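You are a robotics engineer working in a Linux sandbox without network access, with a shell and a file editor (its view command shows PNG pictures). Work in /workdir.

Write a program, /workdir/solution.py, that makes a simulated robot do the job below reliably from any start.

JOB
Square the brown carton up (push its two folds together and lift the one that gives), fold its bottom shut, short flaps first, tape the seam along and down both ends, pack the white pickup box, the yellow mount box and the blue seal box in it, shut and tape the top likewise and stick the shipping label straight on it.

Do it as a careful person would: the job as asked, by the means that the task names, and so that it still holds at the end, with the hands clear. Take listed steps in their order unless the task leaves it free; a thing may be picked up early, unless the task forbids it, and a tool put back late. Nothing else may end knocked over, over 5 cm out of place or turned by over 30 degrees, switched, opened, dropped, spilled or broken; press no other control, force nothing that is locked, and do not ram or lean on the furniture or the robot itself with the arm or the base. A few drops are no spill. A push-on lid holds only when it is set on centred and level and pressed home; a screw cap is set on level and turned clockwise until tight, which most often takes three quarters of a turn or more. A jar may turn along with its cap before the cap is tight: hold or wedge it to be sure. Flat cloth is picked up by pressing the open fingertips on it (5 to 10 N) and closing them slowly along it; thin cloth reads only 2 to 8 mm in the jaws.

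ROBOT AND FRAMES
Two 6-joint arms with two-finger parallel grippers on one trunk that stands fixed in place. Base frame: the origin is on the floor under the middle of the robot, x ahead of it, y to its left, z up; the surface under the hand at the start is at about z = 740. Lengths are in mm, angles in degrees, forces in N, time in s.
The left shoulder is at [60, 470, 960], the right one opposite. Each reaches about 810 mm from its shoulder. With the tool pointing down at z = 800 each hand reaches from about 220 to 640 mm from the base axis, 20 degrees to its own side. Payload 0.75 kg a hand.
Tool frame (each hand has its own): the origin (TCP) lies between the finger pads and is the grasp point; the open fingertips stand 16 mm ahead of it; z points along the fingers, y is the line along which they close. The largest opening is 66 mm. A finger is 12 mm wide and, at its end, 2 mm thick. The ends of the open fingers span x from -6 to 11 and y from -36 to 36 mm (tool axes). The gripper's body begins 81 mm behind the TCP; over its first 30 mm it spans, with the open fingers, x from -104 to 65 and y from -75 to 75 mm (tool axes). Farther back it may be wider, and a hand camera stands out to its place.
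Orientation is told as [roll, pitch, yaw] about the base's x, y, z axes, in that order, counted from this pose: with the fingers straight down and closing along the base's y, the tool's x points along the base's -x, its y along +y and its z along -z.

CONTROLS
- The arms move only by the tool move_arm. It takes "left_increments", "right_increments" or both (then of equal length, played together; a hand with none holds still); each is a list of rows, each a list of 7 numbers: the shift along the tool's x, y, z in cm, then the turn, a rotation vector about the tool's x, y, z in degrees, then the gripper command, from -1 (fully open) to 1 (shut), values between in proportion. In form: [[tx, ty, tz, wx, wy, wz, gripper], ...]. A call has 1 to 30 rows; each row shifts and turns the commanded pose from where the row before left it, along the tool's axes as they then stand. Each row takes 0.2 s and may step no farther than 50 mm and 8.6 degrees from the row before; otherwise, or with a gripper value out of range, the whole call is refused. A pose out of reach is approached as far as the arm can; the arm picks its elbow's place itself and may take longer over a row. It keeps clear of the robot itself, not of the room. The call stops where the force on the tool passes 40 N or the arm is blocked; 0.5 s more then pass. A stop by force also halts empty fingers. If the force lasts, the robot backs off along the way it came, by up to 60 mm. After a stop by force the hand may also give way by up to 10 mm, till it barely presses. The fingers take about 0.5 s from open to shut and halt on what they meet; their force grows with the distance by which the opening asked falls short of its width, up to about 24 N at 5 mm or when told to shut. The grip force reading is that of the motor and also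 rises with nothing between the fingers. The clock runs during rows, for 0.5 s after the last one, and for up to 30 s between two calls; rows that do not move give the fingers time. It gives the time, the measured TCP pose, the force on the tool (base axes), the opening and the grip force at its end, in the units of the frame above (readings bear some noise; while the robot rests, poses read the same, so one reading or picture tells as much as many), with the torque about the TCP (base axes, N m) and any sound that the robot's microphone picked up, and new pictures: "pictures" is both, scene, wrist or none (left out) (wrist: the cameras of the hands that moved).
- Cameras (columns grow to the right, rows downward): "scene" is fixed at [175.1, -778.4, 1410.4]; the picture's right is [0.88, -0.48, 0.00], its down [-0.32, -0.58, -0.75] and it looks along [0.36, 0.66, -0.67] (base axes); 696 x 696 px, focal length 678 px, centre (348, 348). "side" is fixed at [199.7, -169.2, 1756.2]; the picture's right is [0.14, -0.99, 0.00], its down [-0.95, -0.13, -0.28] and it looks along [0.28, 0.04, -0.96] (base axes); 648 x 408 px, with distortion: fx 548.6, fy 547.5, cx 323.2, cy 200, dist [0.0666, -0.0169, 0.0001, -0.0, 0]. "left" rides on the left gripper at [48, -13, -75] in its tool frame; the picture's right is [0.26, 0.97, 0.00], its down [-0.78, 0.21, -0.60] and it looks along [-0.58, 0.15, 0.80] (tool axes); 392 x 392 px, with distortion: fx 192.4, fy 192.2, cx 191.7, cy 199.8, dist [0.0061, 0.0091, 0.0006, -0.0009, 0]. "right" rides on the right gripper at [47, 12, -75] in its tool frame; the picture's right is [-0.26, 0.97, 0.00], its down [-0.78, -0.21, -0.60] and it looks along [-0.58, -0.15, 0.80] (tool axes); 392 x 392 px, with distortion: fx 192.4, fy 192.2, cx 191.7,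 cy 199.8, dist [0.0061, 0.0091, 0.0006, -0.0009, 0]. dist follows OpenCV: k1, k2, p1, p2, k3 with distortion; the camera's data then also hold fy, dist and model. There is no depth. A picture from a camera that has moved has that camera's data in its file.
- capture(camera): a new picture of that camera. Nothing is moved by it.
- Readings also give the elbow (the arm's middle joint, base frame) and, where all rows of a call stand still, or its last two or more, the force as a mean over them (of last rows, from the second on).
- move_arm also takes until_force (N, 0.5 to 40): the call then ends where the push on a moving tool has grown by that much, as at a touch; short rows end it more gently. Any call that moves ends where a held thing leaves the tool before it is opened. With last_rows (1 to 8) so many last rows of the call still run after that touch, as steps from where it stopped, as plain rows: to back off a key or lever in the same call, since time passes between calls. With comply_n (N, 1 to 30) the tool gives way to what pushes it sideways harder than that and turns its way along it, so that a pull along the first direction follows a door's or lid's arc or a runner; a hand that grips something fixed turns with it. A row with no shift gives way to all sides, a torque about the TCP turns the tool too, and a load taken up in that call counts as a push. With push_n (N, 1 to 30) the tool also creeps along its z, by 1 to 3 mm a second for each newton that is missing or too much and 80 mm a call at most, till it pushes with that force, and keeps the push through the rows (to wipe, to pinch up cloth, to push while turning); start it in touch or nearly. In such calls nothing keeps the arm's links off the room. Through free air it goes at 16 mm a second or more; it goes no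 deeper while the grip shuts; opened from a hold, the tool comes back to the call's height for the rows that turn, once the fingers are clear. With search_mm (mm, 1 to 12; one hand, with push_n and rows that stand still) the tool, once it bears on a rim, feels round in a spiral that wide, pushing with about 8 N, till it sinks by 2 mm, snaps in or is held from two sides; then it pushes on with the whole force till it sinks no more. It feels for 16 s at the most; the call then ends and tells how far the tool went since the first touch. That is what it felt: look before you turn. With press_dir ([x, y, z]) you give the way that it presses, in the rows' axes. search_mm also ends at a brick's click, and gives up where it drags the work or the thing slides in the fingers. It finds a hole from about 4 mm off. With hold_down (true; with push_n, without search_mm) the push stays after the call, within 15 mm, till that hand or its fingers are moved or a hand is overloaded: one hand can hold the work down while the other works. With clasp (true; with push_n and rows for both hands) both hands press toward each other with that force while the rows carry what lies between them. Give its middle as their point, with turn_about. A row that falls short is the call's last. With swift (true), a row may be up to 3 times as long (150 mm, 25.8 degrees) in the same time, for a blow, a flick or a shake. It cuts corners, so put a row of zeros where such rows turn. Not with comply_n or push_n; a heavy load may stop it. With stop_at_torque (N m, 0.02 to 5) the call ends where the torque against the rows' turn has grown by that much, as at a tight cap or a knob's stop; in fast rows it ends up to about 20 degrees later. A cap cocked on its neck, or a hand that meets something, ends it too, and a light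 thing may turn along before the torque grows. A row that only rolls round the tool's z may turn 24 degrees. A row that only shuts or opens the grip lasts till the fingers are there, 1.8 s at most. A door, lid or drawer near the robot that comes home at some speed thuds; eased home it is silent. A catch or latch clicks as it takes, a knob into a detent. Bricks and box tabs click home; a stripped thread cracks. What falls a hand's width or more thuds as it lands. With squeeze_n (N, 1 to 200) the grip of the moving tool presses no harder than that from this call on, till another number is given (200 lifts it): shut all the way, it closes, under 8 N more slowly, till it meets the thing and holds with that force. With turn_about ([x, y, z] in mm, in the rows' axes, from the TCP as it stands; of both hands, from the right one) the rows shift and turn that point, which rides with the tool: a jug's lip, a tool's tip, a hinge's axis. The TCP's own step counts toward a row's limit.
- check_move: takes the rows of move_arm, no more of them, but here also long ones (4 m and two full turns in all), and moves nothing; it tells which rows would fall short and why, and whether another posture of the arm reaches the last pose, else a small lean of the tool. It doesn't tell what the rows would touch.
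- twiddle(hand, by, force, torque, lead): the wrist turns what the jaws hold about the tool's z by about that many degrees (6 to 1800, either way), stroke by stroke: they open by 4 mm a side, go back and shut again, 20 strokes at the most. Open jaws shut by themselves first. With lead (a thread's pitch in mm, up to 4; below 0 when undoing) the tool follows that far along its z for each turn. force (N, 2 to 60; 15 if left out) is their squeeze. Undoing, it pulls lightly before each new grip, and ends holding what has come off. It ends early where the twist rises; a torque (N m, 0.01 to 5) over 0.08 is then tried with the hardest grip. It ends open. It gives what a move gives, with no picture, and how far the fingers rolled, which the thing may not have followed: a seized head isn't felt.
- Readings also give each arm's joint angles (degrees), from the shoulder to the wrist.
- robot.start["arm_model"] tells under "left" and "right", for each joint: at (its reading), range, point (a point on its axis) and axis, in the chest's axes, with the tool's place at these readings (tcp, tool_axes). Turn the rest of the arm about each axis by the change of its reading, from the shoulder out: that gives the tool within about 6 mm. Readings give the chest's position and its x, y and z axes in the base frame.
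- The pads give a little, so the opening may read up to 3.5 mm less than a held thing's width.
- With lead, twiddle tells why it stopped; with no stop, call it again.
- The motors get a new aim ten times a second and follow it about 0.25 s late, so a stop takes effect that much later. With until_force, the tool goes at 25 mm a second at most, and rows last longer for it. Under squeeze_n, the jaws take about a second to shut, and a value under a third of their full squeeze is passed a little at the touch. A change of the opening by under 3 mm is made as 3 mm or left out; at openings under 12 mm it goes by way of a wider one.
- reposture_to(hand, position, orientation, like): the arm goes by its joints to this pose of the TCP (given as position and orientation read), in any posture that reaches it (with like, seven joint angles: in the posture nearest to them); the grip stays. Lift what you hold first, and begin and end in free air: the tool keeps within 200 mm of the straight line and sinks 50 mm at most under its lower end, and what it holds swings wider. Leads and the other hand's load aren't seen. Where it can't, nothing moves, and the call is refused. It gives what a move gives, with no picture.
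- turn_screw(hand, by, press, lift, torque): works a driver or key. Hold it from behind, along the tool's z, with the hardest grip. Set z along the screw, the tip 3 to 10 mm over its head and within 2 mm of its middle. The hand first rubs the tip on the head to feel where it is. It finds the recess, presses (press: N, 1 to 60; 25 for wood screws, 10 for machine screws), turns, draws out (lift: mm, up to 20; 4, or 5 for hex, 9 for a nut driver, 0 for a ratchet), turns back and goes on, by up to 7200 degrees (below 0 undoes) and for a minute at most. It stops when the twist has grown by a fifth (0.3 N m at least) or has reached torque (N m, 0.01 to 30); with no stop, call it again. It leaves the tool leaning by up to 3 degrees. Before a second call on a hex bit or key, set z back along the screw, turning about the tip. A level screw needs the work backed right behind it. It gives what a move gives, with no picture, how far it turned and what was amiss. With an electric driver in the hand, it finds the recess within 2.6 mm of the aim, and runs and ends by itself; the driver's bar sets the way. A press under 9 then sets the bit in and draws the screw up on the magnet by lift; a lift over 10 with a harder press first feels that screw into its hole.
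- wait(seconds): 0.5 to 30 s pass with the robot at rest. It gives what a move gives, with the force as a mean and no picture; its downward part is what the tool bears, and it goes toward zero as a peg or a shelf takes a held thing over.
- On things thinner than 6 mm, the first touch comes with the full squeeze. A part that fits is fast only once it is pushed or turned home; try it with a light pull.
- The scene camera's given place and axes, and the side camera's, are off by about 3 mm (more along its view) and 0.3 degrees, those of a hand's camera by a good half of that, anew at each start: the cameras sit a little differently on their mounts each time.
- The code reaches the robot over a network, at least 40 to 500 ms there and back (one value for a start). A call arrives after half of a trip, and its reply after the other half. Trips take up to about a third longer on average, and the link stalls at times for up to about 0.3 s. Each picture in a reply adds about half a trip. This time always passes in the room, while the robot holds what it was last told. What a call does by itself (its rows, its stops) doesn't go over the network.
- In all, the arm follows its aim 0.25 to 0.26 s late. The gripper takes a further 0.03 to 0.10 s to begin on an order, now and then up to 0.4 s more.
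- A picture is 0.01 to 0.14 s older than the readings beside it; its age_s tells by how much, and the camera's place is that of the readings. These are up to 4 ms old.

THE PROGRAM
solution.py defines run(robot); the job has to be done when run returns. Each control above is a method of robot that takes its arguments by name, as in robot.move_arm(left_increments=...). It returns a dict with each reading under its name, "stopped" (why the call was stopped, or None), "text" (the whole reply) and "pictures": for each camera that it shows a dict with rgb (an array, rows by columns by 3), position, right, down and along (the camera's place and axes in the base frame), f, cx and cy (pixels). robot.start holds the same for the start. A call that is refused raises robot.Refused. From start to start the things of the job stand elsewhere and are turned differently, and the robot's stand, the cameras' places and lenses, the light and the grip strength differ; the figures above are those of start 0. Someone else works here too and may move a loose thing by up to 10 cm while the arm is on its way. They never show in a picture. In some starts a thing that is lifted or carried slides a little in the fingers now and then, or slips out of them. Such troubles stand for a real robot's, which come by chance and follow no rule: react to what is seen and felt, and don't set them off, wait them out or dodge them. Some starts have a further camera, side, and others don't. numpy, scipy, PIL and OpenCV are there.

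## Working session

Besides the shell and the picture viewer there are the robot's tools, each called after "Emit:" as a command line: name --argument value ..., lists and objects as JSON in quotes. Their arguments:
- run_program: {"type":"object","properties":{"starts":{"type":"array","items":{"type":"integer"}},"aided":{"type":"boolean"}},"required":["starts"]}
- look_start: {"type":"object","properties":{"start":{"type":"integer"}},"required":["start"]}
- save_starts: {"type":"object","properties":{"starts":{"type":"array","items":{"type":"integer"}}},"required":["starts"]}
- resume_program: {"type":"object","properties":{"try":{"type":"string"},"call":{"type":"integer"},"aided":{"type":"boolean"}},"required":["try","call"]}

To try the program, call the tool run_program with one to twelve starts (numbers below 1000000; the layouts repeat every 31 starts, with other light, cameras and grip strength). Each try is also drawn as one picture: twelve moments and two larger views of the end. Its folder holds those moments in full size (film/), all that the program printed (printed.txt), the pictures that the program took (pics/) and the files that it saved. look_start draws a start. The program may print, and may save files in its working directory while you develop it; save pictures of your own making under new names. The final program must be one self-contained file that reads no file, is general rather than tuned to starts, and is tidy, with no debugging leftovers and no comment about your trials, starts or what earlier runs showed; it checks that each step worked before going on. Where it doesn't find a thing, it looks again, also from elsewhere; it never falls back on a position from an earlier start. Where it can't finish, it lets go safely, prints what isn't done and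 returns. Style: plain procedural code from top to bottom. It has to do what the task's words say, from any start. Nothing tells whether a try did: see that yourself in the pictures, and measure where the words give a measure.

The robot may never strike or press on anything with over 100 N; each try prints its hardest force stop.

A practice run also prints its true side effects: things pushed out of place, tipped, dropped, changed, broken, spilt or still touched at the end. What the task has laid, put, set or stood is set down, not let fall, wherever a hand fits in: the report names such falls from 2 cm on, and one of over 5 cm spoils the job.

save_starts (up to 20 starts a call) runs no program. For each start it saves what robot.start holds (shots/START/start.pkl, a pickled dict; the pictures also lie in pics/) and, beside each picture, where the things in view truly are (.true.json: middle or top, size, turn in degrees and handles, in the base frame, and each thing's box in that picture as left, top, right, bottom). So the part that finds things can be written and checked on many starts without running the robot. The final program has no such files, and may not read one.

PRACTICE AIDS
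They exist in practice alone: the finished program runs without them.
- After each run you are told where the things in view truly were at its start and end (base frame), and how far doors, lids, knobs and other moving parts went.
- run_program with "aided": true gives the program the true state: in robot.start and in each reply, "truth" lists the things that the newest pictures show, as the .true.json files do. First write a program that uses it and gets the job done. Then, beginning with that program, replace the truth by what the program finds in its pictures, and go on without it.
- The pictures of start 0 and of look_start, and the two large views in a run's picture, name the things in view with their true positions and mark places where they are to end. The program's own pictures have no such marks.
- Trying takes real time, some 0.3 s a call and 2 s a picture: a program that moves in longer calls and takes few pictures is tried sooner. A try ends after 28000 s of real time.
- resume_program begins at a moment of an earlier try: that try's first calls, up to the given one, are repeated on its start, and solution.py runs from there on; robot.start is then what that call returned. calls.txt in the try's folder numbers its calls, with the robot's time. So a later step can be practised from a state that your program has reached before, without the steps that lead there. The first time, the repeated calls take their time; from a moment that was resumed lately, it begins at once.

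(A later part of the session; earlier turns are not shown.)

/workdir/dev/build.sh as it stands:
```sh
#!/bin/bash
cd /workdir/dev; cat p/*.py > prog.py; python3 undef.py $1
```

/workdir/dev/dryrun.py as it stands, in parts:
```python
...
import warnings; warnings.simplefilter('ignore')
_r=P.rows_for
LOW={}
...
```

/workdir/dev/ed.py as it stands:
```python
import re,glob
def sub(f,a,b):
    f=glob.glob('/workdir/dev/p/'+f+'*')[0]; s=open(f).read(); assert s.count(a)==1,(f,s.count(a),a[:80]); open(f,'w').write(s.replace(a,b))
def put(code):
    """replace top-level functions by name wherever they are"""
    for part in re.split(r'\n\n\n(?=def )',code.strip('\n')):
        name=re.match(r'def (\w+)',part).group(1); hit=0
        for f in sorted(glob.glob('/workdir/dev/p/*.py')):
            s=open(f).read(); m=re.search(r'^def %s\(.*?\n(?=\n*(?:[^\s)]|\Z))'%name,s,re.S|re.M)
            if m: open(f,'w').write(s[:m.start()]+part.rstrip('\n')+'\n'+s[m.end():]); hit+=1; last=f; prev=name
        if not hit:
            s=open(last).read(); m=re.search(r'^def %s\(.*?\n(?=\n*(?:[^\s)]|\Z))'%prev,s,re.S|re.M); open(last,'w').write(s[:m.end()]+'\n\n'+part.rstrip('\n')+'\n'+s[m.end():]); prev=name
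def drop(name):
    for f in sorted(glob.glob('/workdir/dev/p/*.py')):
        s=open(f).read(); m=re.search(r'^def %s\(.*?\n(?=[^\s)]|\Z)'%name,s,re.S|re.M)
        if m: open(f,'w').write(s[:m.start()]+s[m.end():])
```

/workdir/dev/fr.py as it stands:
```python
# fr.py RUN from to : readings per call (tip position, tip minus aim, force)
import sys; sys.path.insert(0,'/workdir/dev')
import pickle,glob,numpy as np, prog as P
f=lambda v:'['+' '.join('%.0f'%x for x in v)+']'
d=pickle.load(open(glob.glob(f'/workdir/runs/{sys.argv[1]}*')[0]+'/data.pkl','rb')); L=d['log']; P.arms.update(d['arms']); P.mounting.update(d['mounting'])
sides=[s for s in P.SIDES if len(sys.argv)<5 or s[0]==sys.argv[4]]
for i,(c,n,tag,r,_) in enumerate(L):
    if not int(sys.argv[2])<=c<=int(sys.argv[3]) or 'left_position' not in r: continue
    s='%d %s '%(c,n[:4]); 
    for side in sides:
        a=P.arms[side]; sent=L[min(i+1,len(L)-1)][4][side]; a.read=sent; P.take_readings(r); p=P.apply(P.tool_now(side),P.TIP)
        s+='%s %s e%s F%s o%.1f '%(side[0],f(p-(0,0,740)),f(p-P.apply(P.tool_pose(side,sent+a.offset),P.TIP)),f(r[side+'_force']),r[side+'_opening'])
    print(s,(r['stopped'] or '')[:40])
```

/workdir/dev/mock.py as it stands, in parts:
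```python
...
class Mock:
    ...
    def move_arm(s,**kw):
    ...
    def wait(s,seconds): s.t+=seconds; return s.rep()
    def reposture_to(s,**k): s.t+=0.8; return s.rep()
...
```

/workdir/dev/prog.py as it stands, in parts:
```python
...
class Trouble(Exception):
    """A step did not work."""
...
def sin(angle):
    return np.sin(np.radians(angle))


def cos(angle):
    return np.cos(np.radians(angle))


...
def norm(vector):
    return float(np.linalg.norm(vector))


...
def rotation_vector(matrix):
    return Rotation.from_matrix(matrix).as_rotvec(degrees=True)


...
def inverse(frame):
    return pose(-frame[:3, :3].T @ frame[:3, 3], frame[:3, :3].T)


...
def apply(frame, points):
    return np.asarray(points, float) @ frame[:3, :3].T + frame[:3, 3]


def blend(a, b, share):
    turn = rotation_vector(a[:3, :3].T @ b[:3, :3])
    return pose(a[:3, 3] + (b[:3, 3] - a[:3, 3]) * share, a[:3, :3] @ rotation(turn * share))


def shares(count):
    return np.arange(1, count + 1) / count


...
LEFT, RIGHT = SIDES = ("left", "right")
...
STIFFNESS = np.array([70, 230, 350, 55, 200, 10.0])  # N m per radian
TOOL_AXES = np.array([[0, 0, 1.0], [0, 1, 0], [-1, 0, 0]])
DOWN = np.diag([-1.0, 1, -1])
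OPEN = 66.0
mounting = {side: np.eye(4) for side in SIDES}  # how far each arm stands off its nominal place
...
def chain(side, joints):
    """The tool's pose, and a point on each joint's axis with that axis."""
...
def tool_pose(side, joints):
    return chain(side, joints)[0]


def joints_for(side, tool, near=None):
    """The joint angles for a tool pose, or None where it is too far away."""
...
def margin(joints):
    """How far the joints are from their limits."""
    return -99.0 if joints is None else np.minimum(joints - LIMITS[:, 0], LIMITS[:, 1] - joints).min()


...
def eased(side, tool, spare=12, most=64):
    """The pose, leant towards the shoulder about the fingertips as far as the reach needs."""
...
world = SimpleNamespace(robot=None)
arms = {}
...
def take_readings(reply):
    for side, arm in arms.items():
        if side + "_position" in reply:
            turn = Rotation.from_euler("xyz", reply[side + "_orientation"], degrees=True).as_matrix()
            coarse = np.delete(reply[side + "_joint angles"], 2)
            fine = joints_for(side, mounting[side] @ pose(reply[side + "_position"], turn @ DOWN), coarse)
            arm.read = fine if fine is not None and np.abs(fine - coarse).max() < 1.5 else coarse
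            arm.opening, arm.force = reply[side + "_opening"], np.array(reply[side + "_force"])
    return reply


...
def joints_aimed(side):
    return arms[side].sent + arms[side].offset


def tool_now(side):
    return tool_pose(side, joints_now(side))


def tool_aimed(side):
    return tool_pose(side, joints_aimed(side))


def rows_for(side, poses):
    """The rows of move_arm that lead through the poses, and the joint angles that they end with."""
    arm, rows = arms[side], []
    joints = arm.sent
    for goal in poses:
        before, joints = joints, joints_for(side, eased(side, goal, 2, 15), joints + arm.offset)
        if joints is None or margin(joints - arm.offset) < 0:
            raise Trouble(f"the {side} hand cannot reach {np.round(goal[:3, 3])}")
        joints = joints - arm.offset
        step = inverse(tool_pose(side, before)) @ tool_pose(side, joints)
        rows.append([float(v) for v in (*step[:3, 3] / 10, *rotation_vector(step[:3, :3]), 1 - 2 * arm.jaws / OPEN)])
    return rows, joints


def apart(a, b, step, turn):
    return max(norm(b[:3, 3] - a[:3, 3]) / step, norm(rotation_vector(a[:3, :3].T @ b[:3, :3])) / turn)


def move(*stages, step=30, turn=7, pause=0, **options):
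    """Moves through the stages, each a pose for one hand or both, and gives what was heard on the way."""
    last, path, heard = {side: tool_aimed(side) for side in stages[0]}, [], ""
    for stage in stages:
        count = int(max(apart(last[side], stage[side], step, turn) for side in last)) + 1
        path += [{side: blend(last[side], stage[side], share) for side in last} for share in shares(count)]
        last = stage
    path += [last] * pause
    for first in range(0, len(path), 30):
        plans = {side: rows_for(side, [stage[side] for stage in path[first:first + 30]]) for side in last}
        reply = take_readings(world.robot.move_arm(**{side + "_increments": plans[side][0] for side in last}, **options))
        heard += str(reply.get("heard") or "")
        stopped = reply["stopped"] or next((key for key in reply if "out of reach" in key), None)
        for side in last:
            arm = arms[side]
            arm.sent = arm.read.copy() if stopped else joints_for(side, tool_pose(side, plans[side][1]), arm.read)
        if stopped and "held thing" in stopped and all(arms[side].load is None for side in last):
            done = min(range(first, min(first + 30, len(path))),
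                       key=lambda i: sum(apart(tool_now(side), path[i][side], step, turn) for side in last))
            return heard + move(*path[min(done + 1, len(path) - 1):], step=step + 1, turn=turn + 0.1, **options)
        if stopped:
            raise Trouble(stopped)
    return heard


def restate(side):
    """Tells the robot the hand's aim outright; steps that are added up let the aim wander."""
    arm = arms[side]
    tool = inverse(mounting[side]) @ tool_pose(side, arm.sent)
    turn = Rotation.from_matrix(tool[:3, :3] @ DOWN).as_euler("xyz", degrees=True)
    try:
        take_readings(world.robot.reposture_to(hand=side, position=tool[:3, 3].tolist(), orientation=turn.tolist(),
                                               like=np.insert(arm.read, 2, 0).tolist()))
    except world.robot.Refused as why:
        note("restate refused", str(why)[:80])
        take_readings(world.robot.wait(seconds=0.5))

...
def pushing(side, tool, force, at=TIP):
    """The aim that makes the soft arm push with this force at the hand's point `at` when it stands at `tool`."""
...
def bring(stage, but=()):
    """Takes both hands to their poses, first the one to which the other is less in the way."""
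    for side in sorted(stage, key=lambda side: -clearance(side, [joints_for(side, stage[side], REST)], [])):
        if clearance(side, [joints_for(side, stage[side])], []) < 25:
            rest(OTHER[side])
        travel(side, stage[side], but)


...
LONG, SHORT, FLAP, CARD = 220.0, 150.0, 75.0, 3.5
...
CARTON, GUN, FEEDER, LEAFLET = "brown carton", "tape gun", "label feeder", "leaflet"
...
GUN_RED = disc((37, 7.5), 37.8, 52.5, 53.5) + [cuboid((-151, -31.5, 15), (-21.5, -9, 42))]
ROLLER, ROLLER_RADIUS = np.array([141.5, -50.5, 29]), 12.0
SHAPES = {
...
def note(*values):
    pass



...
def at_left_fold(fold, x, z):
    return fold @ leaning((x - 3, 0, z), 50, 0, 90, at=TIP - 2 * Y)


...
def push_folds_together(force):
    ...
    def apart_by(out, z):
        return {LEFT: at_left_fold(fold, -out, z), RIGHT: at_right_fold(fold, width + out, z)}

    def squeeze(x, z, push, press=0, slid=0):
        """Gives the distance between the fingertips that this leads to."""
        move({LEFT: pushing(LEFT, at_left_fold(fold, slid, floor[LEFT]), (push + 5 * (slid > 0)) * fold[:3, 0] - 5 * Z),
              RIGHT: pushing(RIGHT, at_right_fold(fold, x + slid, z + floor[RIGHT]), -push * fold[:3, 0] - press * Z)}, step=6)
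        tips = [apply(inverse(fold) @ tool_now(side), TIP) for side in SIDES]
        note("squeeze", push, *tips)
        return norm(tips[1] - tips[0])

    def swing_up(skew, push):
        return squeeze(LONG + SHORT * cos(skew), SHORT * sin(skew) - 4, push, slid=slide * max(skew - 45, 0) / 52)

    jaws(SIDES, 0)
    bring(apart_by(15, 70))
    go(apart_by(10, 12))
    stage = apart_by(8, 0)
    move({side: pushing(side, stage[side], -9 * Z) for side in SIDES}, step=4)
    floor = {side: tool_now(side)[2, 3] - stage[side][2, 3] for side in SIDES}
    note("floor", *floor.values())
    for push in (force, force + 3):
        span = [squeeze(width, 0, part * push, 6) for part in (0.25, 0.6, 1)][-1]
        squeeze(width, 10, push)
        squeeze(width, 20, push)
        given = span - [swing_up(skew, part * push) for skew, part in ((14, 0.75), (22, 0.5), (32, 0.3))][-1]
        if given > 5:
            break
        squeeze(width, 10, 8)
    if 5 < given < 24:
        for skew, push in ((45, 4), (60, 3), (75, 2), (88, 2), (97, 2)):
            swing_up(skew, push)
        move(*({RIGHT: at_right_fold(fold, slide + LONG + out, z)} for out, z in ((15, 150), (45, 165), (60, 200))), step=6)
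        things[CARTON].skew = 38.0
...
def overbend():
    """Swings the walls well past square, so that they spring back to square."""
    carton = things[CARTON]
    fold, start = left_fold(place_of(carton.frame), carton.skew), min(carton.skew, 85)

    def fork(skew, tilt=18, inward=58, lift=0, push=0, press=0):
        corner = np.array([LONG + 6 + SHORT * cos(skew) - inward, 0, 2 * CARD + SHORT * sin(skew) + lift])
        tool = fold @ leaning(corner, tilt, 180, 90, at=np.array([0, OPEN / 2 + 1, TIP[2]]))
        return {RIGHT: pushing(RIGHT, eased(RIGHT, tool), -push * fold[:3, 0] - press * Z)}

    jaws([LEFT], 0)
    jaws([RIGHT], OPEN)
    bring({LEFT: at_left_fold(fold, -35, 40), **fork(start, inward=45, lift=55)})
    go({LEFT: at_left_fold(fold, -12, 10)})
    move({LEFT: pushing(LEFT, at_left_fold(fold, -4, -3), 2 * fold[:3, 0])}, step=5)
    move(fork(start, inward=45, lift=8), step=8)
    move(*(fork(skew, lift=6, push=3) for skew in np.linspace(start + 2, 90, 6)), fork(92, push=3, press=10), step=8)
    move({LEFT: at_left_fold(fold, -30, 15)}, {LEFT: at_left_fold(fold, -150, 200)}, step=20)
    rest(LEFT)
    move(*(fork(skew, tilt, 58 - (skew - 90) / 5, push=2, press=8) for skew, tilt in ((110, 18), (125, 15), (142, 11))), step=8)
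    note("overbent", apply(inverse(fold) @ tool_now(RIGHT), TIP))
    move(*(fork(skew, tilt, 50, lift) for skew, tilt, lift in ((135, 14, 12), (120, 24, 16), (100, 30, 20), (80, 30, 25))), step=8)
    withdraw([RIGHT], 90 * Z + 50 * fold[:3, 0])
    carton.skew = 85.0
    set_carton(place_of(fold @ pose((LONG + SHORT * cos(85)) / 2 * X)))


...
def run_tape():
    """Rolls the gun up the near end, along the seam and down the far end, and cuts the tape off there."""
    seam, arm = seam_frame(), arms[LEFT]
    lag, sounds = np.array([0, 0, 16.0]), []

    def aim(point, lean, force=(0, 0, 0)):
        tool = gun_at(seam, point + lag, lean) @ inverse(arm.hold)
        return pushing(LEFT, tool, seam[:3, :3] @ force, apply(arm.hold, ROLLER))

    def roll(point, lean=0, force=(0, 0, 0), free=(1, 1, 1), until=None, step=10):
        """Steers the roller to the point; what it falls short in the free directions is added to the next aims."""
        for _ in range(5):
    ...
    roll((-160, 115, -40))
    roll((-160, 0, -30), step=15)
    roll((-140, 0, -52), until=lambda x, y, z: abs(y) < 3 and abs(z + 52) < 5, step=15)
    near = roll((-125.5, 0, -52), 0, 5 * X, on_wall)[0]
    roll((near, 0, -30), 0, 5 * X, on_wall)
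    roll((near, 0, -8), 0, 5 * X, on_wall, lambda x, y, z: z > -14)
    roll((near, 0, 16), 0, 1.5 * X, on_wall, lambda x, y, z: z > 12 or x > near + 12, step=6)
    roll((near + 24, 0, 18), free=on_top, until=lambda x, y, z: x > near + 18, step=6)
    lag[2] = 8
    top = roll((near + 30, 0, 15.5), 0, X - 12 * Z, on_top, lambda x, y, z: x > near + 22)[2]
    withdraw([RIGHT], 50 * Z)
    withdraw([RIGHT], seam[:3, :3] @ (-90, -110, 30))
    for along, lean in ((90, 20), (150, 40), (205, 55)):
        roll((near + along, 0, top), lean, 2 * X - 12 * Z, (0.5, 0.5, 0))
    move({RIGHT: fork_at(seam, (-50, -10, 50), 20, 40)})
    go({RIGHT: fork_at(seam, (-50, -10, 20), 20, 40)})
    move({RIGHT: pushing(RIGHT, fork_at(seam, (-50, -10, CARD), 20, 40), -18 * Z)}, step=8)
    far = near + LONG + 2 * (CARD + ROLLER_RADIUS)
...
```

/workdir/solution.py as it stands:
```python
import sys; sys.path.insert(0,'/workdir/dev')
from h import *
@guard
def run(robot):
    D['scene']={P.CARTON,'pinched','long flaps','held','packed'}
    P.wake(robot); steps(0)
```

```bash
cd /workdir/dev
cat > /tmp/e.py <<'E'
from ed import *
drop('rows_for')
put('''
def tool_aimed(side):
    return tool_pose(side, joints_aimed(side))


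def order_for(side, joints):
    """The pose to tell the robot for these readings of the joints."""
    return inverse(mounting[side]) @ tool_pose(side, joints)


def orders_for(side, poses):
    """What to tell the robot so that the hand goes through the poses, despite its sag and the joints' friction."""
    arm, orders = arms[side], []
    joints, way = arm.sent, arm.way
    for goal in poses:
        before, joints = joints, joints_for(side, eased(side, goal, 2, 15), joints + arm.offset)
        if joints is None or margin(joints - arm.offset) < 0:
            raise Trouble(f"the {side} hand cannot reach {np.round(goal[:3, 3])}")
        tool, points, spindles = chain(side, joints)
        torques = HAND_WEIGHT * (np.cross(spindles, apply(tool, -100 * Z) - points) @ Z)
        if arm.held == GUN:
            torques += GUN_WEIGHT * (np.cross(spindles, apply(tool @ arm.hold, GUN_MIDDLE) - points) @ Z)
        joints = joints - arm.offset
        way = np.clip(way + (joints - before) / 0.2, -1, 1)
        orders.append(order_for(side, joints + np.degrees(torques / 1000 / STIFFNESS) + way * FRICTION))
    return orders, joints, way
''')
put('''
def apart(a, b, step, turn):
    return max(norm(b[:3, 3] - a[:3, 3]) / step, norm(rotation_vector(a[:3, :3].T @ b[:3, :3])) / turn)


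def divided(stages, step, turn):
    """The stages from the second on, with as many between them as keeps the steps and turns this small."""
    return [{side: blend(a[side], b[side], share) for side in a} for a, b in zip(stages, stages[1:])
            for share in shares(int(max(apart(a[side], b[side], step, turn) for side in a)) + 1)]


def rows_for(side, orders):
    steps = [inverse(a[side]) @ b[side] for a, b in zip(orders, orders[1:])]
    return [[*(step[:3, 3] / 10).tolist(), *rotation_vector(step[:3, :3]).tolist(), 1 - 2 * arms[side].jaws / OPEN]
            for step in steps]


def move(*stages, step=30, turn=7, pause=0, **options):
    """Moves through the stages, each a pose for one hand or both, and gives what was heard on the way."""
    sides, heard = list(stages[0]), ""
    path = divided([{side: tool_aimed(side) for side in sides}, *stages], step, turn) + [stages[-1]] * pause
    plans = {side: orders_for(side, [stage[side] for stage in path]) for side in sides}
    orders = [{side: arms[side].told for side in sides}]
    orders += divided(orders + [{side: plans[side][0][k] for side in sides} for k in range(len(path))], 49, 8.4)
    for first in range(0, len(orders) - 1, 30):
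        rows = {side + "_increments": rows_for(side, orders[first:first + 31]) for side in sides}
        reply = take_readings(world.robot.move_arm(**rows, **options))
        heard += str(reply.get("heard") or "")
        stopped = reply["stopped"] or next((key for key in reply if "out of reach" in key), None)
        if stopped:
            stand_still(sides)
            if "held thing" not in stopped or any(arms[side].load is not None for side in sides):
                raise Trouble(stopped)
            done = min(range(len(path)), key=lambda k: sum(apart(tool_now(side), path[k][side], step, turn) for side in sides))
            return heard + move(*path[min(done + 1, len(path) - 1):], step=step + 1, turn=turn + 0.1, **options)
    for side in sides:
        arm = arms[side]
        arm.told, arm.way = orders[-1][side], plans[side][2]
        arm.sent = joints_for(side, tool_pose(side, plans[side][1]), arm.read)
    return heard


def stand_still(sides):
    """After a stop, the robot aims at where the hands are."""
    for side in sides:
        arm = arms[side]
        arm.sent, arm.told, arm.way = arm.read.copy(), order_for(side, arm.read), np.zeros(6)


def restate(side):
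    """Tells the robot the hand's aim outright; steps that are added up let the aim wander."""
    arm = arms[side]
    turn = Rotation.from_matrix(arm.told[:3, :3] @ DOWN).as_euler("xyz", degrees=True)
    try:
        take_readings(world.robot.reposture_to(hand=side, position=arm.told[:3, 3].tolist(), orientation=turn.tolist(),
                                               like=np.insert(arm.read, 2, 0).tolist()))
    except world.robot.Refused as why:
        note("restate refused", str(why)[:80])
        take_readings(world.robot.wait(seconds=0.5))
''')
sub('1_0','''    for side, arm in arms.items():
        arm.sent = arm.read.copy()
''','''    stand_still(SIDES)
    for side, arm in arms.items():
''')
sub('0_g','''TOOL_AXES =''','''HAND_WEIGHT = np.array([0, 8.5, 7.5, 4, 4, 0])  # the weight at the hand that each joint's motor does not allow for
FRICTION = np.array([0.05, 0.45, 0.25, 0.1, 0.1, 0.1])  # the angle by which each joint trails its aim
TOOL_AXES =''')
sub('1a','''ROLLER, ROLLER_RADIUS''','''GUN_WEIGHT, GUN_MIDDLE = 4.2, np.array([25, -5, 29])
ROLLER, ROLLER_RADIUS''')
sub('5_e','''(push + 5 * (slid > 0)) * fold[:3, 0] - 5 * Z),''','''(push + 5 * (slid > 0)) * fold[:3, 0] - 2.5 * Z),''')
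sub('5_e','''pushing(side, stage[side], -9 * Z)''','''pushing(side, stage[side], -6 * Z)''')
sub('5_e','''    stage = apart_by(8, 0)''','''    stage = apart_by(7, 0)''')
sub('5_e','''        span = [squeeze(width, 0, part * push, 6) for part in (0.25, 0.6, 1)][-1]''','''        span = [squeeze(width + out, 0, part * push, 2.5) for out, part in ((7, 0), (0, 0.25), (0, 0.6), (0, 1))][-1]''')
sub('5_e','''    def squeeze(x, z, push, press=0, slid=0):''','''    def squeeze(x, z, push, press=0, slid=0):''')
sub('5_e','''squeeze(width + out, 0, part * push, 2.5) for out, part in ((7, 0), (0, 0.25),''','''squeeze(width + 2 * out, 0, part * push, 2.5, -out) for out, part in ((7, 0), (0, 0.25),''')
sub('5_e','''        squeeze(width, 10, push)
        squeeze(width, 20, push)
''','''        squeeze(width, 5, push)
        squeeze(width, 15, push)
''')
sub('5_e','''return squeeze(LONG + SHORT * cos(skew), SHORT * sin(skew) - 4, push''','''return squeeze(LONG + SHORT * cos(skew), SHORT * sin(skew) - 8, push''')
sub('5_e','''    bring({LEFT: at_left_fold(fold, -35, 40), **fork(start, inward=45, lift=55)})''','''    bring({LEFT: at_left_fold(fold, -35, 40), **fork(start, 32, 35, 60)})''')
sub('5_e','''    move(fork(start, inward=45, lift=8), step=8)
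    move(*(fork(skew, lift=6, push=3) for skew in np.linspace(start + 2, 90, 6)), fork(92, push=3, press=10), step=8)''',
'''    move(fork(start, 32, 35, 8), step=8)
    move(*(fork(skew, 32, 50, 5, 3) for skew in np.linspace(start + 2, 90, 6)), step=8)
    move(fork(92, push=3, press=7), step=8)''')
sub('5_e','''push=2, press=8) for skew, tilt in ((110, 18), (125, 15), (142, 11))''','''push=2, press=6) for skew, tilt in ((110, 18), (125, 15), (139, 11))''')
sub('7_t','lag, sounds = np.array([0, 0, 16.0]), []','lag, sounds = np.zeros(3), []')
sub('7_t','    lag[2] = 8\n','    lag[2] = 0\n')
E
PYTHONPATH=. python3 /tmp/e.py; ./build.sh; sed -n 1,30p mock.py; timeout 300 python3 dryrun.py 13 2>&1 | tail -5
```

```text
import sys,os,glob,json,importlib.util,pickle,numpy as np
sys.path.insert(0,'/workdir/dev')
from scipy.spatial.transform import Rotation as Rot
import prog as P, lay
class Mock:
    class Refused(Exception): pass
    def __init__(s,n):
        s.start=pickle.load(open(f'/workdir/shots/{n}/start.pkl','rb')); s.start['truth']=list(lay.truth(n).values()); s.t=0
        s.q={k:np.delete(s.start[k+'_joint angles'],2) for k in P.SIDES}; s.o={k:66. for k in P.SIDES}
        s.T={k:P.pose(s.start[k+'_position'],Rot.from_euler('xyz',s.start[k+'_orientation'],degrees=True).as_matrix()@P.DOWN) for k in P.SIDES}
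        s.lens={k:P.inverse(s.T[k])@P.camera_in(s.start['pictures'][k]) for k in P.SIDES}; s.watch=None
    def rep(s):
        r={'stopped':None,'clock':s.t}
        for k in P.SIDES:
            q=s.q[k]; r.update({k+'_position':list(s.T[k][:3,3]),k+'_orientation':list(Rot.from_matrix(s.T[k][:3,:3]@P.DOWN).as_euler('xyz',degrees=True)),k+'_joint angles':[q[0],q[1],0,*q[2:]],k+'_force':[0,0,0],k+'_opening':s.o[k]})
        return r
    def move_arm(s,**kw):
        n=max(len(kw.get(k+'_increments') or []) for k in P.SIDES)
        for i in range(n):
            for k in P.SIDES:
                for row in (kw.get(k+'_increments') or [])[i:i+1]:
                    assert np.linalg.norm(row[:3])<=5.001 and np.linalg.norm(row[3:6])<=8.6 and abs(row[6])<=1,row
                    s.T[k]=s.T[k]@P.pose(np.array(row[:3])*10,P.rotation(row[3:6])); s.q[k]=P.joints_for(k,s.T[k],s.q[k]); s.o[k]=33*(1-row[6])
            if s.watch: s.watch(s)
        s.t+=0.8+0.2*n; return s.rep()
    def capture(s,camera):
        p=dict(s.start['pictures'][camera]); C=s.T[camera]@s.lens[camera]; p.update(position=C[:3,3],right=C[:3,0],down=C[:3,1],along=C[:3,2]); return {'pictures':{camera:p}}
    def wait(s,seconds): s.t+=seconds; return s.rep()
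    def reposture_to(s,**k): s.t+=0.8; return s.rep()
if __name__=='__main__':
    q=P.joints_for(side,T,q)
  File "/workdir/dev/prog.py", line 197, in joints_for
    s, tool = SIGN[side], inverse(mounting[side]) @ tool
                          ~~~~~~~~~~~~~~~~~~~~~~~~^~~~~~
ValueError: matmul: Input operand 1 does not have enough dimensions (has 0, gufunc core with signature (n?,k),(k,m?)->(n?,m?) requires 1)
```

```bash
cd /workdir/dev; timeout 300 python3 dryrun.py 13 2>&1 | head -20; cat dryrun.py
```

```text
Traceback (most recent call last):
  File "/workdir/dev/dryrun.py", line 57, in <module>
    for n in sys.argv[1:]: dry(int(n),verbose=len(sys.argv)<3)
                           ~~~^^^^^^^^^^^^^^^^^^^^^^^^^^^^^^^^
  File "/workdir/dev/dryrun.py", line 47, in dry
    for what,step in P.STEPS: r.what=what; step()
                                           ~~~~^^
  File "/workdir/dev/prog.py", line 1816, in make_room
    clear(squaring_zones(start, world.flat_place) + work_zones())
    ~~~~~^^^^^^^^^^^^^^^^^^^^^^^^^^^^^^^^^^^^^^^^^^^^^^^^^^^^^^^^
  File "/workdir/dev/prog.py", line 1140, in clear
    rest(OTHER[side])
    ~~~~^^^^^^^^^^^^^
  File "/workdir/dev/prog.py", line 493, in rest
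    travel(side, REST)
    ~~~~~~^^^^^^^^^^^^
  File "/workdir/dev/prog.py", line 486, in travel
    move(*({side: tool_pose(side, joints)} for a, b in zip(best, best[1:]) for joints in between(a, b)), step=46, turn=8.2)
    ~~~~^^^^^^^^^^^^^^^^^^^^^^^^^^^^^^^^^^^^^^^^^^^^^^^^^^^^^^^^^^^^^^^^^^^^^^^^^^^^^^^^^^^^^^^^^^^^^^^^^^^^^^^^^^^^^^^^^^^
  File "/workdir/dev/dryrun.py", line 28, in <lambda>
# whole job on the kinematic mock with perfect perception
import os; os.environ['OMP_NUM_THREADS']=os.environ['OPENBLAS_NUM_THREADS']='1'
import sys,traceback,time,numpy as np,cv2,pickle
from mock import *
np.set_printoptions(suppress=True,precision=0,linewidth=200)
EDGE={0:328,8:328,30:285}
def fake(n):
    T=lay.truth(n)
    def find():
        P.things[P.CARTON]=P.SimpleNamespace(upright=False,skew=P.FLAT,flaps={}); f=lay.flat_truth(T); P.set_carton(f)
        for k in lay.NAMES:
            F=lay.frame(T,k)
            if F is None and k==P.GUN: F=P.on_table(600,280,-85)
            if F is not None: P.things[k]=P.SimpleNamespace(frame=F,solids=P.SHAPES[k])
        e=EDGE.get(n,min(f[0]-165,250)); P.world.table=T.get('edge',np.array([[e,-650],[880,-650],[880,500],[e,500]],np.float32)); P.world.home_of_gun=P.things[P.GUN].frame
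    P.STEPS[0]=('find',find)
P.snapshot=lambda s:None
P.locate=lambda name,*a,**k:P.things[name].frame
P.fit_carton=lambda *a,**k:True
P.gripping=lambda *a:True
_j=P.jaws
def jaws(sides,o,sq=200):
    _j(sides,o,sq)
    if o==0 and sq<200:
        for s in sides: P.arms[s].opening=3
P.jaws=jaws
_m=P.move
P.move=lambda *a,**k:_m(*a,**k)+'rip'
P.pushing=lambda side,tool,force,at=None:tool
import warnings; warnings.simplefilter('ignore')
_r=P.rows_for
LOW={}
def rows_for(side,poses):
    q=P.arms[side].sent; fn=next(f.name for f in traceback.extract_stack()[::-1] if f.name not in('rows_for','move','go','<lambda>','<dictcomp>','settle','jaws','withdraw'))
    for T in poses:
        q=P.joints_for(side,T,q)
        if q is None: break
        m=min(P.margin(q),abs(q[4])+3)
        if m<LOW.get((fn,side),(99,))[0]: LOW[fn,side]=(m,q)
        if m<0: print('   joints',side,q); break
    return _r(side,poses)
P.rows_for=rows_for
def dry(n,watch=None,verbose=False):
    fake(n); r=Mock(n); r.watch=watch; P.wake(r); t=time.time(); out=[]
    P.note=lambda *a:out.append(a) if a[0] in('plan',) else None
    try:
        for what,step in P.STEPS: r.what=what; step()
        print(n,'ok sim %.0f cpu %.0f'%(r.t,time.time()-t),*out[0][1:])
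    except P.Trouble as e:
        tb=traceback.extract_tb(sys.exc_info()[2]); print(n,'FAIL',what,[(x.name,x.lineno) for x in tb[1:] if 'prog' in x.filename][-4:],e,*(out[0][1:] if out else ()))
    if verbose:
        for k,(m,q) in LOW.items():
            if m<10: print('   ',*k,'%.0f'%m,q)
    LOW.clear()
    return r
if __name__=='__main__':
    for n in sys.argv[1:]: dry(int(n),verbose=len(sys.argv)<3)
```

```bash
cd /workdir/dev; sed -i "s/_r=P.rows_for/_r=P.orders_for/; s/P.rows_for=rows_for/P.orders_for=rows_for; P.HAND_WEIGHT=P.HAND_WEIGHT*0; P.FRICTION=P.FRICTION*0; P.GUN_WEIGHT=0/" dryrun.py; timeout 300 python3 dryrun.py 13 2>&1 | tail -8
```

```text
13 ok sim 1435 cpu 18 230 [378.   3.] [ 431. -167.  -60.] [405. -60. -90.] 0
```

Emit:
run_program --starts '[2,18,13,10]' --aided true

```text
start 2: the program ran to its end; ended at 314 s after 205 calls; force stops 1, the hardest at 40 N; side effects: pack carton right is still touched; pack carton left is still touched; picture: runs/073_start2/film.png
truly, at the start (base frame, mm): brown carton middle [405.0, -81.0, 742.0], turned -77.0 degrees; white pickup box middle [318.0, -412.0, 757.0], turned -163.0 degrees; brown carton inside top [362.0, -92.0, 818.0], turned -77.0 degrees; yellow mount box middle [306.0, 227.0, 760.0], turned -35.0 degrees; blue seal box middle [303.0, 104.0, 755.0], turned -80.0 degrees; shipping label middle [443.0, -417.0, 815.0], turned -95.0 degrees; label feeder middle [469.0, -420.0, 777.0], turned -95.0 degrees; brown carton back wall middle [440.0, -227.0, 751.0], turned to 178.0 degrees (shut 90.0, open 0.0); brown carton back top flap middle [526.0, -207.0, 751.0], turned to 0.0 degrees (shut 90.0, open 0.0); brown carton back bottom flap middle [353.0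, -248.0, 751.0], turned to 0.0 degrees (shut 90.0, open 0.0); leaflet middle [703.0, -263.0, 873.0], turned -106.0 degrees; brown carton left bottom flap middle [314.0, -67.0, 748.0], turned to 0.0 degrees (shut 90.0, open 0.0); brown carton left wall middle [397.0, -47.0, 748.0], turned to 2.0 degrees (shut 90.0, open 0.0); brown carton front bottom flap middle [319.0, -102.0, 742.0], turned to 0.0 degrees (shut 90.0, open 0.0); brown carton front top flap middle [492.0, -61.0, 742.0], turned to 0.0 degrees (shut 90.0, open 0.0); brown carton left top flap middle [480.0, -28.0, 748.0], turned to 0.0 degrees (shut 90.0, open 0.0)
truly, at the end (base frame, mm): white pickup box middle [318.0, -412.0, 757.0], turned -163.0 degrees; brown carton inside top [358.0, 21.0, 819.0], turned -85.0 degrees; yellow mount box middle [258.0, 321.0, 760.0], turned 53.0 degrees; blue seal box middle [338.0, 399.0, 755.0], turned -80.0 degrees; shipping label middle [443.0, -417.0, 815.0], turned -95.0 degrees; brown carton left wall middle [395.0, 107.0, 814.0], turned to 67.1 degrees (shut 90.0, open 0.0); brown carton right wall middle [415.0, -115.0, 814.0], turned to 67.1 degrees (shut 90.0, open 0.0); brown carton left bottom flap middle [310.0, 100.0, 814.0], turned to 0.0 degrees (shut 90.0, open 0.0); brown carton left top flap middle [480.0, 115.0, 814.0], turned to 0.0 degrees (shut 90.0, open 0.0); brown carton right top flap middle [499.0, -108.0, 814.0], turned to -0.0 degrees (shut 90.0, open 0.0); brown carton back wall middle [407.0, -32.0, 885.0], turned to 112.9 degrees (shut 90.0, open 0.0); brown carton right bottom flap middle [330.0, -123.0, 814.0], turned to -0.0 degrees (shut 90.0, open 0.0); brown carton front bottom flap middle [314.0, 17.0, 743.0], turned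 to 0.0 degrees (shut 90.0, open 0.0); brown carton back top flap middle [496.0, -25.0, 885.0], turned to 0.0 degrees (shut 90.0, open 0.0); brown carton back bottom flap middle [319.0, -40.0, 885.0], turned to 0.0 degrees (shut 90.0, open 0.0); brown carton front top flap middle [491.0, 32.0, 743.0], turned to 0.0 degrees (shut 90.0, open 0.0)
truly, parts that move: brown carton back wall turns from 90 (shut) to 0 (open) degrees: 178 at the start, 112.8 to 178 on the way, 112.9 at the end; brown carton back top flap turns from 90 (shut) to 0 (open) degrees: 0 at the start, 0 to 0 on the way, 0 at the end; brown carton back bottom flap turns from 90 (shut) to 0 (open) degrees: 0 at the start, 0 to 0 on the way, 0 at the end; brown carton left bottom flap turns from 90 (shut) to 0 (open) degrees: 0 at the start, 0 to 0 on the way, 0 at the end; brown carton left wall turns from 90 (shut) to 0 (open) degrees: 2 at the start, 2 to 67.2 on the way, 67.1 at the end; brown carton front bottom flap turns from 90 (shut) to 0 (open) degrees: 0 at the start, 0 to 0 on the way, 0 at the end; brown carton front top flap turns from 90 (shut) to 0 (open) degrees: 0 at the start, 0 to 0 on the way, 0 at the end; brown carton left top flap turns from 90 (shut) to 0 (open) degrees: 0 at the start, 0 to 0 on the way, 0 at the end

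start 18: the program ran to its end; ended at 469 s after 252 calls; force stops 1, the hardest at 40 N; side effects: pack carton right is still touched; pack carton left is still touched; picture: runs/073_start18/film.png
truly, at the start (base frame, mm): brown carton middle [345.0, -29.0, 742.0], turned -75.0 degrees; white pickup box middle [321.0, -395.0, 757.0], turned -105.0 degrees; brown carton inside top [302.0, -40.0, 818.0], turned -75.0 degrees; yellow mount box middle [346.0, 365.0, 760.0], turned -126.0 degrees; blue seal box middle [357.0, 181.0, 755.0], turned -74.0 degrees; shipping label middle [413.0, -402.0, 815.0], turned -85.0 degrees; brown carton right wall middle [393.0, -208.0, 744.0], turned to 2.0 degrees (shut 90.0, open 0.0); brown carton right bottom flap middle [310.0, -230.0, 744.0], turned to -0.0 degrees (shut 90.0, open 0.0); brown carton back wall middle [384.0, -174.0, 751.0], turned to 178.0 degrees (shut 90.0, open 0.0); brown carton back bottom flap middle [298.0, -197.0, 751.0], turned to 0.0 degrees (shut 90.0, open 0.0); label feeder middle [438.0, -400.0, 777.0], turned -85.0 degrees; brown carton back top flap middle [470.0, -151.0, 751.0], turned to 0.0 degrees (shut 90.0, open 0.0); brown carton left wall middle [337.0, 5.0, 748.0], turned to 2.0 degrees (shut 90.0, open 0.0); brown carton left top flap middle [419.0, 27.0, 748.0], turned to 0.0 degrees (shut 90.0, open 0.0); brown carton left bottom flap middle [254.0, -17.0, 748.0], turned to 0.0 degrees (shut 90.0, open 0.0); brown carton front top flap middle [431.0, -6.0, 742.0], turned to 0.0 degrees (shut 90.0, open 0.0)
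truly, at the end (base frame, mm): brown carton middle [407.0, 39.0, 742.0], turned -90.0 degrees; white pickup box middle [321.0, -395.0, 757.0], turned -105.0 degrees; brown carton inside top [363.0, 39.0, 819.0], turned -90.0 degrees; yellow mount box middle [355.0, 420.0, 760.0], turned -99.0 degrees; blue seal box middle [574.0, 479.0, 755.0], turned -74.0 degrees; shipping label middle [413.0, -402.0, 815.0], turned -85.0 degrees; brown carton left wall middle [407.0, 121.0, 813.0], turned to 66.4 degrees (shut 90.0, open 0.0); brown carton right wall middle [407.0, -103.0, 813.0], turned to 66.4 degrees (shut 90.0, open 0.0); brown carton left bottom flap middle [322.0, 121.0, 813.0], turned to 0.0 degrees (shut 90.0, open 0.0); brown carton left top flap middle [492.0, 121.0, 813.0], turned to 0.0 degrees (shut 90.0, open 0.0); brown carton right top flap middle [492.0, -103.0, 813.0], turned to -0.0 degrees (shut 90.0, open 0.0); brown carton back wall middle [407.0, -20.0, 884.0], turned to 113.6 degrees (shut 90.0, open 0.0); brown carton right bottom flap middle [322.0, -103.0, 813.0], turned to -0.0 degrees (shut 90.0, open 0.0); brown carton front bottom flap middle [318.0, 39.0, 742.0], turned to 0.0 degrees (shut 90.0, open 0.0); brown carton back top flap middle [496.0, -20.0, 884.0], turned to 0.0 degrees (shut 90.0, open 0.0); brown carton back bottom flap middle [319.0, -21.0, 884.0], turned to 0.0 degrees (shut 90.0, open 0.0)
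truly, parts that move: brown carton right wall turns from 90 (shut) to 0 (open) degrees: 2 at the start, 2 to 66.4 on the way, 66.4 at the end; brown carton right bottom flap turns from 90 (shut) to 0 (open) degrees: -0 at the start, -0 to -0 on the way, -0 at the end; brown carton back wall turns from 90 (shut) to 0 (open) degrees: 178 at the start, 113.5 to 178 on the way, 113.6 at the end; brown carton back bottom flap turns from 90 (shut) to 0 (open) degrees: 0 at the start, 0 to 0 on the way, 0 at the end; brown carton back top flap turns from 90 (shut) to 0 (open) degrees: 0 at the start, 0 to 0 on the way, 0 at the end; brown carton left wall turns from 90 (shut) to 0 (open) degrees: 2 at the start, 2 to 66.5 on the way, 66.4 at the end; brown carton left top flap turns from 90 (shut) to 0 (open) degrees: 0 at the start, 0 to 0 on the way, 0 at the end; brown carton left bottom flap turns from 90 (shut) to 0 (open) degrees: 0 at the start, 0 to 0 on the way, 0 at the end

start 13: the program ran to its end; ended at 707 s after 412 calls; force stops 0; side effects: none; picture: runs/073_start13/film.png
truly, at the start (base frame, mm): brown carton middle [394.0, -102.0, 742.0], turned -60.0 degrees; white pickup box middle [357.0, -459.0, 757.0], turned -115.0 degrees; brown carton inside top [355.0, -124.0, 818.0], turned -60.0 degrees; yellow mount box middle [320.0, 206.0, 760.0], turned -63.0 degrees; blue seal box middle [336.0, 86.0, 755.0], turned -145.0 degrees; shipping label middle [480.0, -476.0, 815.0], turned -60.0 degrees; brown carton back bottom flap middle [391.0, -276.0, 751.0], turned to 0.0 degrees (shut 90.0, open 0.0); label feeder middle [502.0, -463.0, 777.0], turned -60.0 degrees; brown carton back wall middle [468.0, -232.0,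 751.0], turned to 178.0 degrees (shut 90.0, open 0.0); brown carton back top flap middle [545.0, -189.0, 751.0], turned to 0.0 degrees (shut 90.0, open 0.0); brown carton left wall middle [377.0, -72.0, 748.0], turned to 2.0 degrees (shut 90.0, open 0.0); brown carton left bottom flap middle [303.0, -113.0, 748.0], turned to 0.0 degrees (shut 90.0, open 0.0); brown carton front bottom flap middle [317.0, -146.0, 742.0], turned to 0.0 degrees (shut 90.0, open 0.0); brown carton left top flap middle [450.0, -30.0, 748.0], turned to 0.0 degrees (shut 90.0, open 0.0); brown carton front top flap middle [471.0, -58.0, 742.0], turned to 0.0 degrees (shut 90.0, open 0.0); leaflet middle [759.0, -278.0, 873.0], turned -80.0 degrees
truly, at the end (base frame, mm): brown carton middle [304.0, -10.0, 866.0], turned -24.0 degrees; white pickup box middle [357.0, -459.0, 757.0], turned -115.0 degrees; brown carton inside top [335.0, 60.0, 911.0], turned -24.0 degrees; yellow mount box middle [316.0, 343.0, 760.0], turned -64.0 degrees; blue seal box middle [415.0, 348.0, 755.0], turned -145.0 degrees; shipping label middle [480.0, -476.0, 815.0], turned -60.0 degrees; brown carton left bottom flap middle [260.0, 85.0, 951.0], turned to -0.5 degrees (shut 90.0, open 0.0); brown carton front bottom flap middle [304.0, -11.0, 955.0], turned to -1.0 degrees (shut 90.0, open 0.0); brown carton back bottom flap middle [421.0, 90.0, 955.0], turned to -1.2 degrees (shut 90.0, open 0.0); brown carton left wall middle [260.0, 85.0, 866.0], turned to 63.4 degrees (shut 90.0, open 0.0); brown carton right bottom flap middle [464.0, -5.0, 951.0], turned to 1.0 degrees (shut 90.0, open 0.0); brown carton back wall middle [420.0, 89.0, 866.0], turned to 116.6 degrees (shut 90.0, open 0.0); brown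 carton right wall middle [464.0, -6.0, 866.0], turned to 63.4 degrees (shut 90.0, open 0.0); brown carton left top flap middle [260.0, 85.0, 782.0], turned to 0.1 degrees (shut 90.0, open 0.0); brown carton front top flap middle [304.0, -9.0, 778.0], turned to 1.3 degrees (shut 90.0, open 0.0); brown carton back top flap middle [421.0, 90.0, 778.0], turned to -0.4 degrees (shut 90.0, open 0.0)
truly, parts that move: brown carton back bottom flap turns from 90 (shut) to 0 (open) degrees: 0 at the start, -7.4 to 0.5 on the way, -1.2 at the end; brown carton back wall turns from 90 (shut) to 0 (open) degrees: 178 at the start, 45 to 178 on the way, 116.6 at the end; brown carton back top flap turns from 90 (shut) to 0 (open) degrees: 0 at the start, -5.2 to 1.2 on the way, -0.4 at the end; brown carton left wall turns from 90 (shut) to 0 (open) degrees: 2 at the start, 2 to 135 on the way, 63.4 at the end; brown carton left bottom flap turns from 90 (shut) to 0 (open) degrees: 0 at the start, -0.9 to 6.7 on the way, -0.5 at the end; brown carton front bottom flap turns from 90 (shut) to 0 (open) degrees: 0 at the start, -4.8 to 0.1 on the way, -1 at the end; brown carton left top flap turns from 90 (shut) to 0 (open) degrees: 0 at the start, 0 to 0.1 on the way, 0.1 at the end; brown carton front top flap turns from 90 (shut) to 0 (open) degrees: 0 at the start, -0.6 to 1.3 on the way, 1.3 at the end

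start 10: the program ran to its end; ended at 561 s after 338 calls; force stops 0; side effects: none; picture: runs/073_start10/film.png
truly, at the start (base frame, mm): white pickup box middle [309.0, -508.0, 757.0], turned -71.0 degrees; brown carton inside top [344.0, -109.0, 818.0], turned -87.0 degrees; yellow mount box middle [366.0, 218.0, 760.0], turned 34.0 degrees; blue seal box middle [341.0, 96.0, 755.0], turned -35.0 degrees; shipping label middle [568.0, -398.0, 815.0], turned -95.0 degrees; brown carton left bottom flap middle [302.0, -76.0, 748.0], turned to 0.0 degrees (shut 90.0, open 0.0); brown carton left wall middle [387.0, -72.0, 748.0], turned to 2.0 degrees (shut 90.0, open 0.0); brown carton front bottom flap middle [300.0, -111.0, 742.0], turned to 0.0 degrees (shut 90.0, open 0.0); brown carton left top flap middle [471.0, -67.0, 748.0], turned to 0.0 degrees (shut 90.0, open 0.0); brown carton front top flap middle [477.0, -102.0, 742.0], turned to 0.0 degrees (shut 90.0, open 0.0); brown carton back wall middle [396.0, -256.0, 751.0], turned to 178.0 degrees (shut 90.0, open 0.0); brown carton back bottom flap middle [307.0, -261.0, 751.0], turned to 0.0 degrees (shut 90.0, open 0.0); brown carton back top flap middle [484.0, -252.0, 751.0], turned to 0.0 degrees (shut 90.0, open 0.0); label feeder middle [594.0, -400.0, 777.0], turned -95.0 degrees; red tape gun middle [549.0, 230.0, 769.0], turned -78.0 degrees
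truly, at the end (base frame, mm): brown carton middle [333.0, -74.0, 866.0], turned -35.0 degrees; white pickup box middle [309.0, -508.0, 757.0], turned -71.0 degrees; brown carton inside top [377.0, -11.0, 911.0], turned -35.0 degrees; yellow mount box middle [368.0, 339.0, 760.0], turned 34.0 degrees; blue seal box middle [287.0, 398.0, 755.0], turned -34.0 degrees; shipping label middle [568.0, -398.0, 815.0], turned -95.0 degrees; brown carton left bottom flap middle [305.0, 34.0, 951.0], turned to 0.9 degrees (shut 90.0, open 0.0); brown carton back bottom flap middle [460.0, 13.0, 955.0], turned to -1.0 degrees (shut 90.0, open 0.0); brown carton front bottom flap middle [332.0, -74.0, 955.0], turned to -1.0 degrees (shut 90.0, open 0.0); brown carton left wall middle [305.0, 34.0, 866.0], turned to 68.8 degrees (shut 90.0, open 0.0); brown carton back wall middle [459.0, 13.0, 866.0], turned to 111.2 degrees (shut 90.0, open 0.0); brown carton right bottom flap middle [487.0, -95.0, 951.0], turned to 0.4 degrees (shut 90.0, open 0.0); brown carton left top flap middle [305.0, 34.0, 782.0], turned to 0.0 degrees (shut 90.0, open 0.0); brown carton right wall middle [487.0, -95.0, 866.0], turned to 68.8 degrees (shut 90.0, open 0.0); brown carton back top flap middle [459.0, 13.0, 778.0], turned to 0.3 degrees (shut 90.0, open 0.0); brown carton front top flap middle [333.0, -73.0, 778.0], turned to 1.3 degrees (shut 90.0, open 0.0)
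truly, parts that move: brown carton left bottom flap turns from 90 (shut) to 0 (open) degrees: 0 at the start, 0 to 1.5 on the way, 0.9 at the end; brown carton left wall turns from 90 (shut) to 0 (open) degrees: 2 at the start, 2 to 135 on the way, 68.8 at the end; brown carton front bottom flap turns from 90 (shut) to 0 (open) degrees: 0 at the start, -1.4 to 0.2 on the way, -1 at the end; brown carton left top flap turns from 90 (shut) to 0 (open) degrees: 0 at the start, 0 to 0 on the way, 0 at the end; brown carton front top flap turns from 90 (shut) to 0 (open) degrees: 0 at the start, 0 to 2 on the way, 1.3 at the end; brown carton back wall turns from 90 (shut) to 0 (open) degrees: 178 at the start, 45 to 178 on the way, 111.2 at the end; brown carton back bottom flap turns from 90 (shut) to 0 (open) degrees: 0 at the start, -1.4 to 0 on the way, -1 at the end; brown carton back top flap turns from 90 (shut) to 0 (open) degrees: 0 at the start, -2.5 to 0.4 on the way, 0.3 at the end
```

```bash
cd /workdir; W=150 dev/l 073 'floor|squeeze 2[2-9]|squeeze [67] |brown|overbent|ERR|STOP|pinched|long flaps|held|refused|end,' 40 | grep -v scene
```

```text
== 073_start10
156 234 brown carton [391 -177 -86 3] 0.99 454 true [392 -182 -87] z746 sk2 
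180 271 brown carton [409 -108 -87 3] 0.99 418 true [410 -113 -88] z746 sk2 
191 292 floor -2 -1.29
193 294 squeeze 6 [-2 0 -1] [372 -1 3]
195 297 squeeze 22 [-0 0 0] [372 -1 3]
196 298 squeeze 22 [-0 0 0] [372 -0 5]
197 299 squeeze 22 [-0 0 0] [371 1 17]
200 303 squeeze 7 [-1 -1 -0] [352 1 74]
219 344 brown carton [407 -91 -87 37] 0.98 305 true [408 -95 -88] z790 sk38 
237 386 overbent [96 -6 104]
249 410 brown carton [408 -40 -88 79] 0.79 389 true [409 -45 -88] z818 sk79 
262 434 pinched 3 3
279 463 brown carton [377 4 -91 80] 0.78 331 true [378 -1 -92] z866 sk80 fT2
299 500 brown carton [379 3 -95 79 57 57] 0.13 414 true [396 -30 -35] z866 sk69 
300 500 brown carton [337 -43 -76 80 57 57] 0.26 427 true [391 -20 -41] z866 sk87 
335 560 brown carton [387 7 -100 79 57 60] 0.09 1425 true [396 -30 -35] z866 sk69 
336 560 brown carton [319 -27 -78 78 57 68] 0.14 1149 true [396 -30 -35] z866 sk69 
337 560 ERROR [('run', 6), ('steps', 79), ('shut_and_tape', 1641), ('fold_short_flaps', 1478), ('measure_carton', 1196)] Trouble('the carton is not as
338 560 end, real 649 s, cpu 16
== 073_start13
197 325 brown carton [428 -173 -61 2] 0.99 385 true [431 -167 -60] z746 sk2 
223 359 brown carton [409 -75 -61 3] 1.00 356 true [411 -69 -60] z746 sk2 
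252 408 brown carton [412 -74 -86 3] 1.00 325 true [414 -69 -85] z746 sk2 
264 431 floor -2 -0.31
266 433 squeeze 6 [-1 -3 -1] [371 -2 4]
268 436 squeeze 22 [-1 -0 -0] [370 -1 5]
269 437 squeeze 22 [-1 -1 -1] [370 -2 6]
270 438 squeeze 22 [-1 -1 -0] [369 -0 17]
273 442 squeeze 7 [-0 -3 -1] [353 -1 73]
292 483 brown carton [400 -93 -86 37] 0.98 257 true [402 -87 -86] z789 sk37 
310 526 overbent [95 -4 105]
322 550 brown carton [399 -44 -87 80] 0.79 390 true [398 -38 -86] z818 sk80 
335 575 pinched 3 3
352 605 brown carton [377 4 -90 79] 0.83 328 true [376 9 -89] z866 sk79 
373 644 brown carton [364 -9 -102 78 57 57] 0.23 391 true [362 40 -24] z866 sk63 
374 644 brown carton [458 -51 -104 78 57 57] 0.35 586 true [357 36 -36] z863 sk87 
409 705 brown carton [379 -13 -99 75 57 57] 0.13 1401 true [362 40 -24] z866 sk63 
410 705 brown carton [386 -18 -104 79 57 36] 0.16 1428 true [362 40 -24] z866 sk63 
411 705 ERROR [('run', 6), ('steps', 79), ('shut_and_tape', 1641), ('fold_short_flaps', 1478), ('measure_carton', 1196)] Trouble('the carton is not as
412 705 end, real 792 s, cpu 19
== 073_start18
198 369 brown carton [365 -100 -76 2] 0.99 476 true [365 -101 -75] z746 sk2 
229 427 brown carton [405 13 -90 3] 0.99 304 true [404 12 -89] z746 sk2 
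239 450 floor -1.46 -0.89
241 452 squeeze 6 [-4 0 0] [373 -2 3]
243 455 squeeze 22 [-3 2 0] [373 -1 4]
244 456 squeeze 22 [-3 2 0] [373 -2 5]
245 458 squeeze 22 [-3 2 0] [373 -0 16]
248 462 squeeze 7 [-3 1 0] [355 3 72]
251 468 STOP stopped in row 6 (left hand): the force on the tool passed its limit at 40 N (the readings are from 
251 468 ERROR [('run', 6), ('steps', 79), ('square_up', 1347), ('push_folds_together', 1303), ('swing_up', 1284), ('squeeze', 1277), ('move', 340)] Tr
252 468 end, real 523 s, cpu 14
== 073_start2
155 244 brown carton [424 -153 -77 2] 0.98 430 true [422 -154 -77] z746 sk2 
183 278 brown carton [404 -7 -85 2] 1.00 409 true [402 -7 -85] z746 sk2 
192 298 floor -3 -3
194 300 squeeze 6 [1 -4 -1] [376 -1 2]
196 303 squeeze 22 [0 -3 -1] [375 2 1]
197 304 squeeze 22 [0 -3 -1] [375 1 3]
198 305 squeeze 22 [0 -3 -1] [374 2 15]
201 308 squeeze 7 [-0 -3 -1] [356 1 71]
204 314 STOP stopped in row 5 (left hand): the force on the tool passed its limit at 40 N (the readings are from 
204 314 ERROR [('run', 6), ('steps', 79), ('square_up', 1347), ('push_folds_together', 1303), ('swing_up', 1284), ('squeeze', 1277), ('move', 340)] Tr
205 314 end, real 385 s, cpu 12
```

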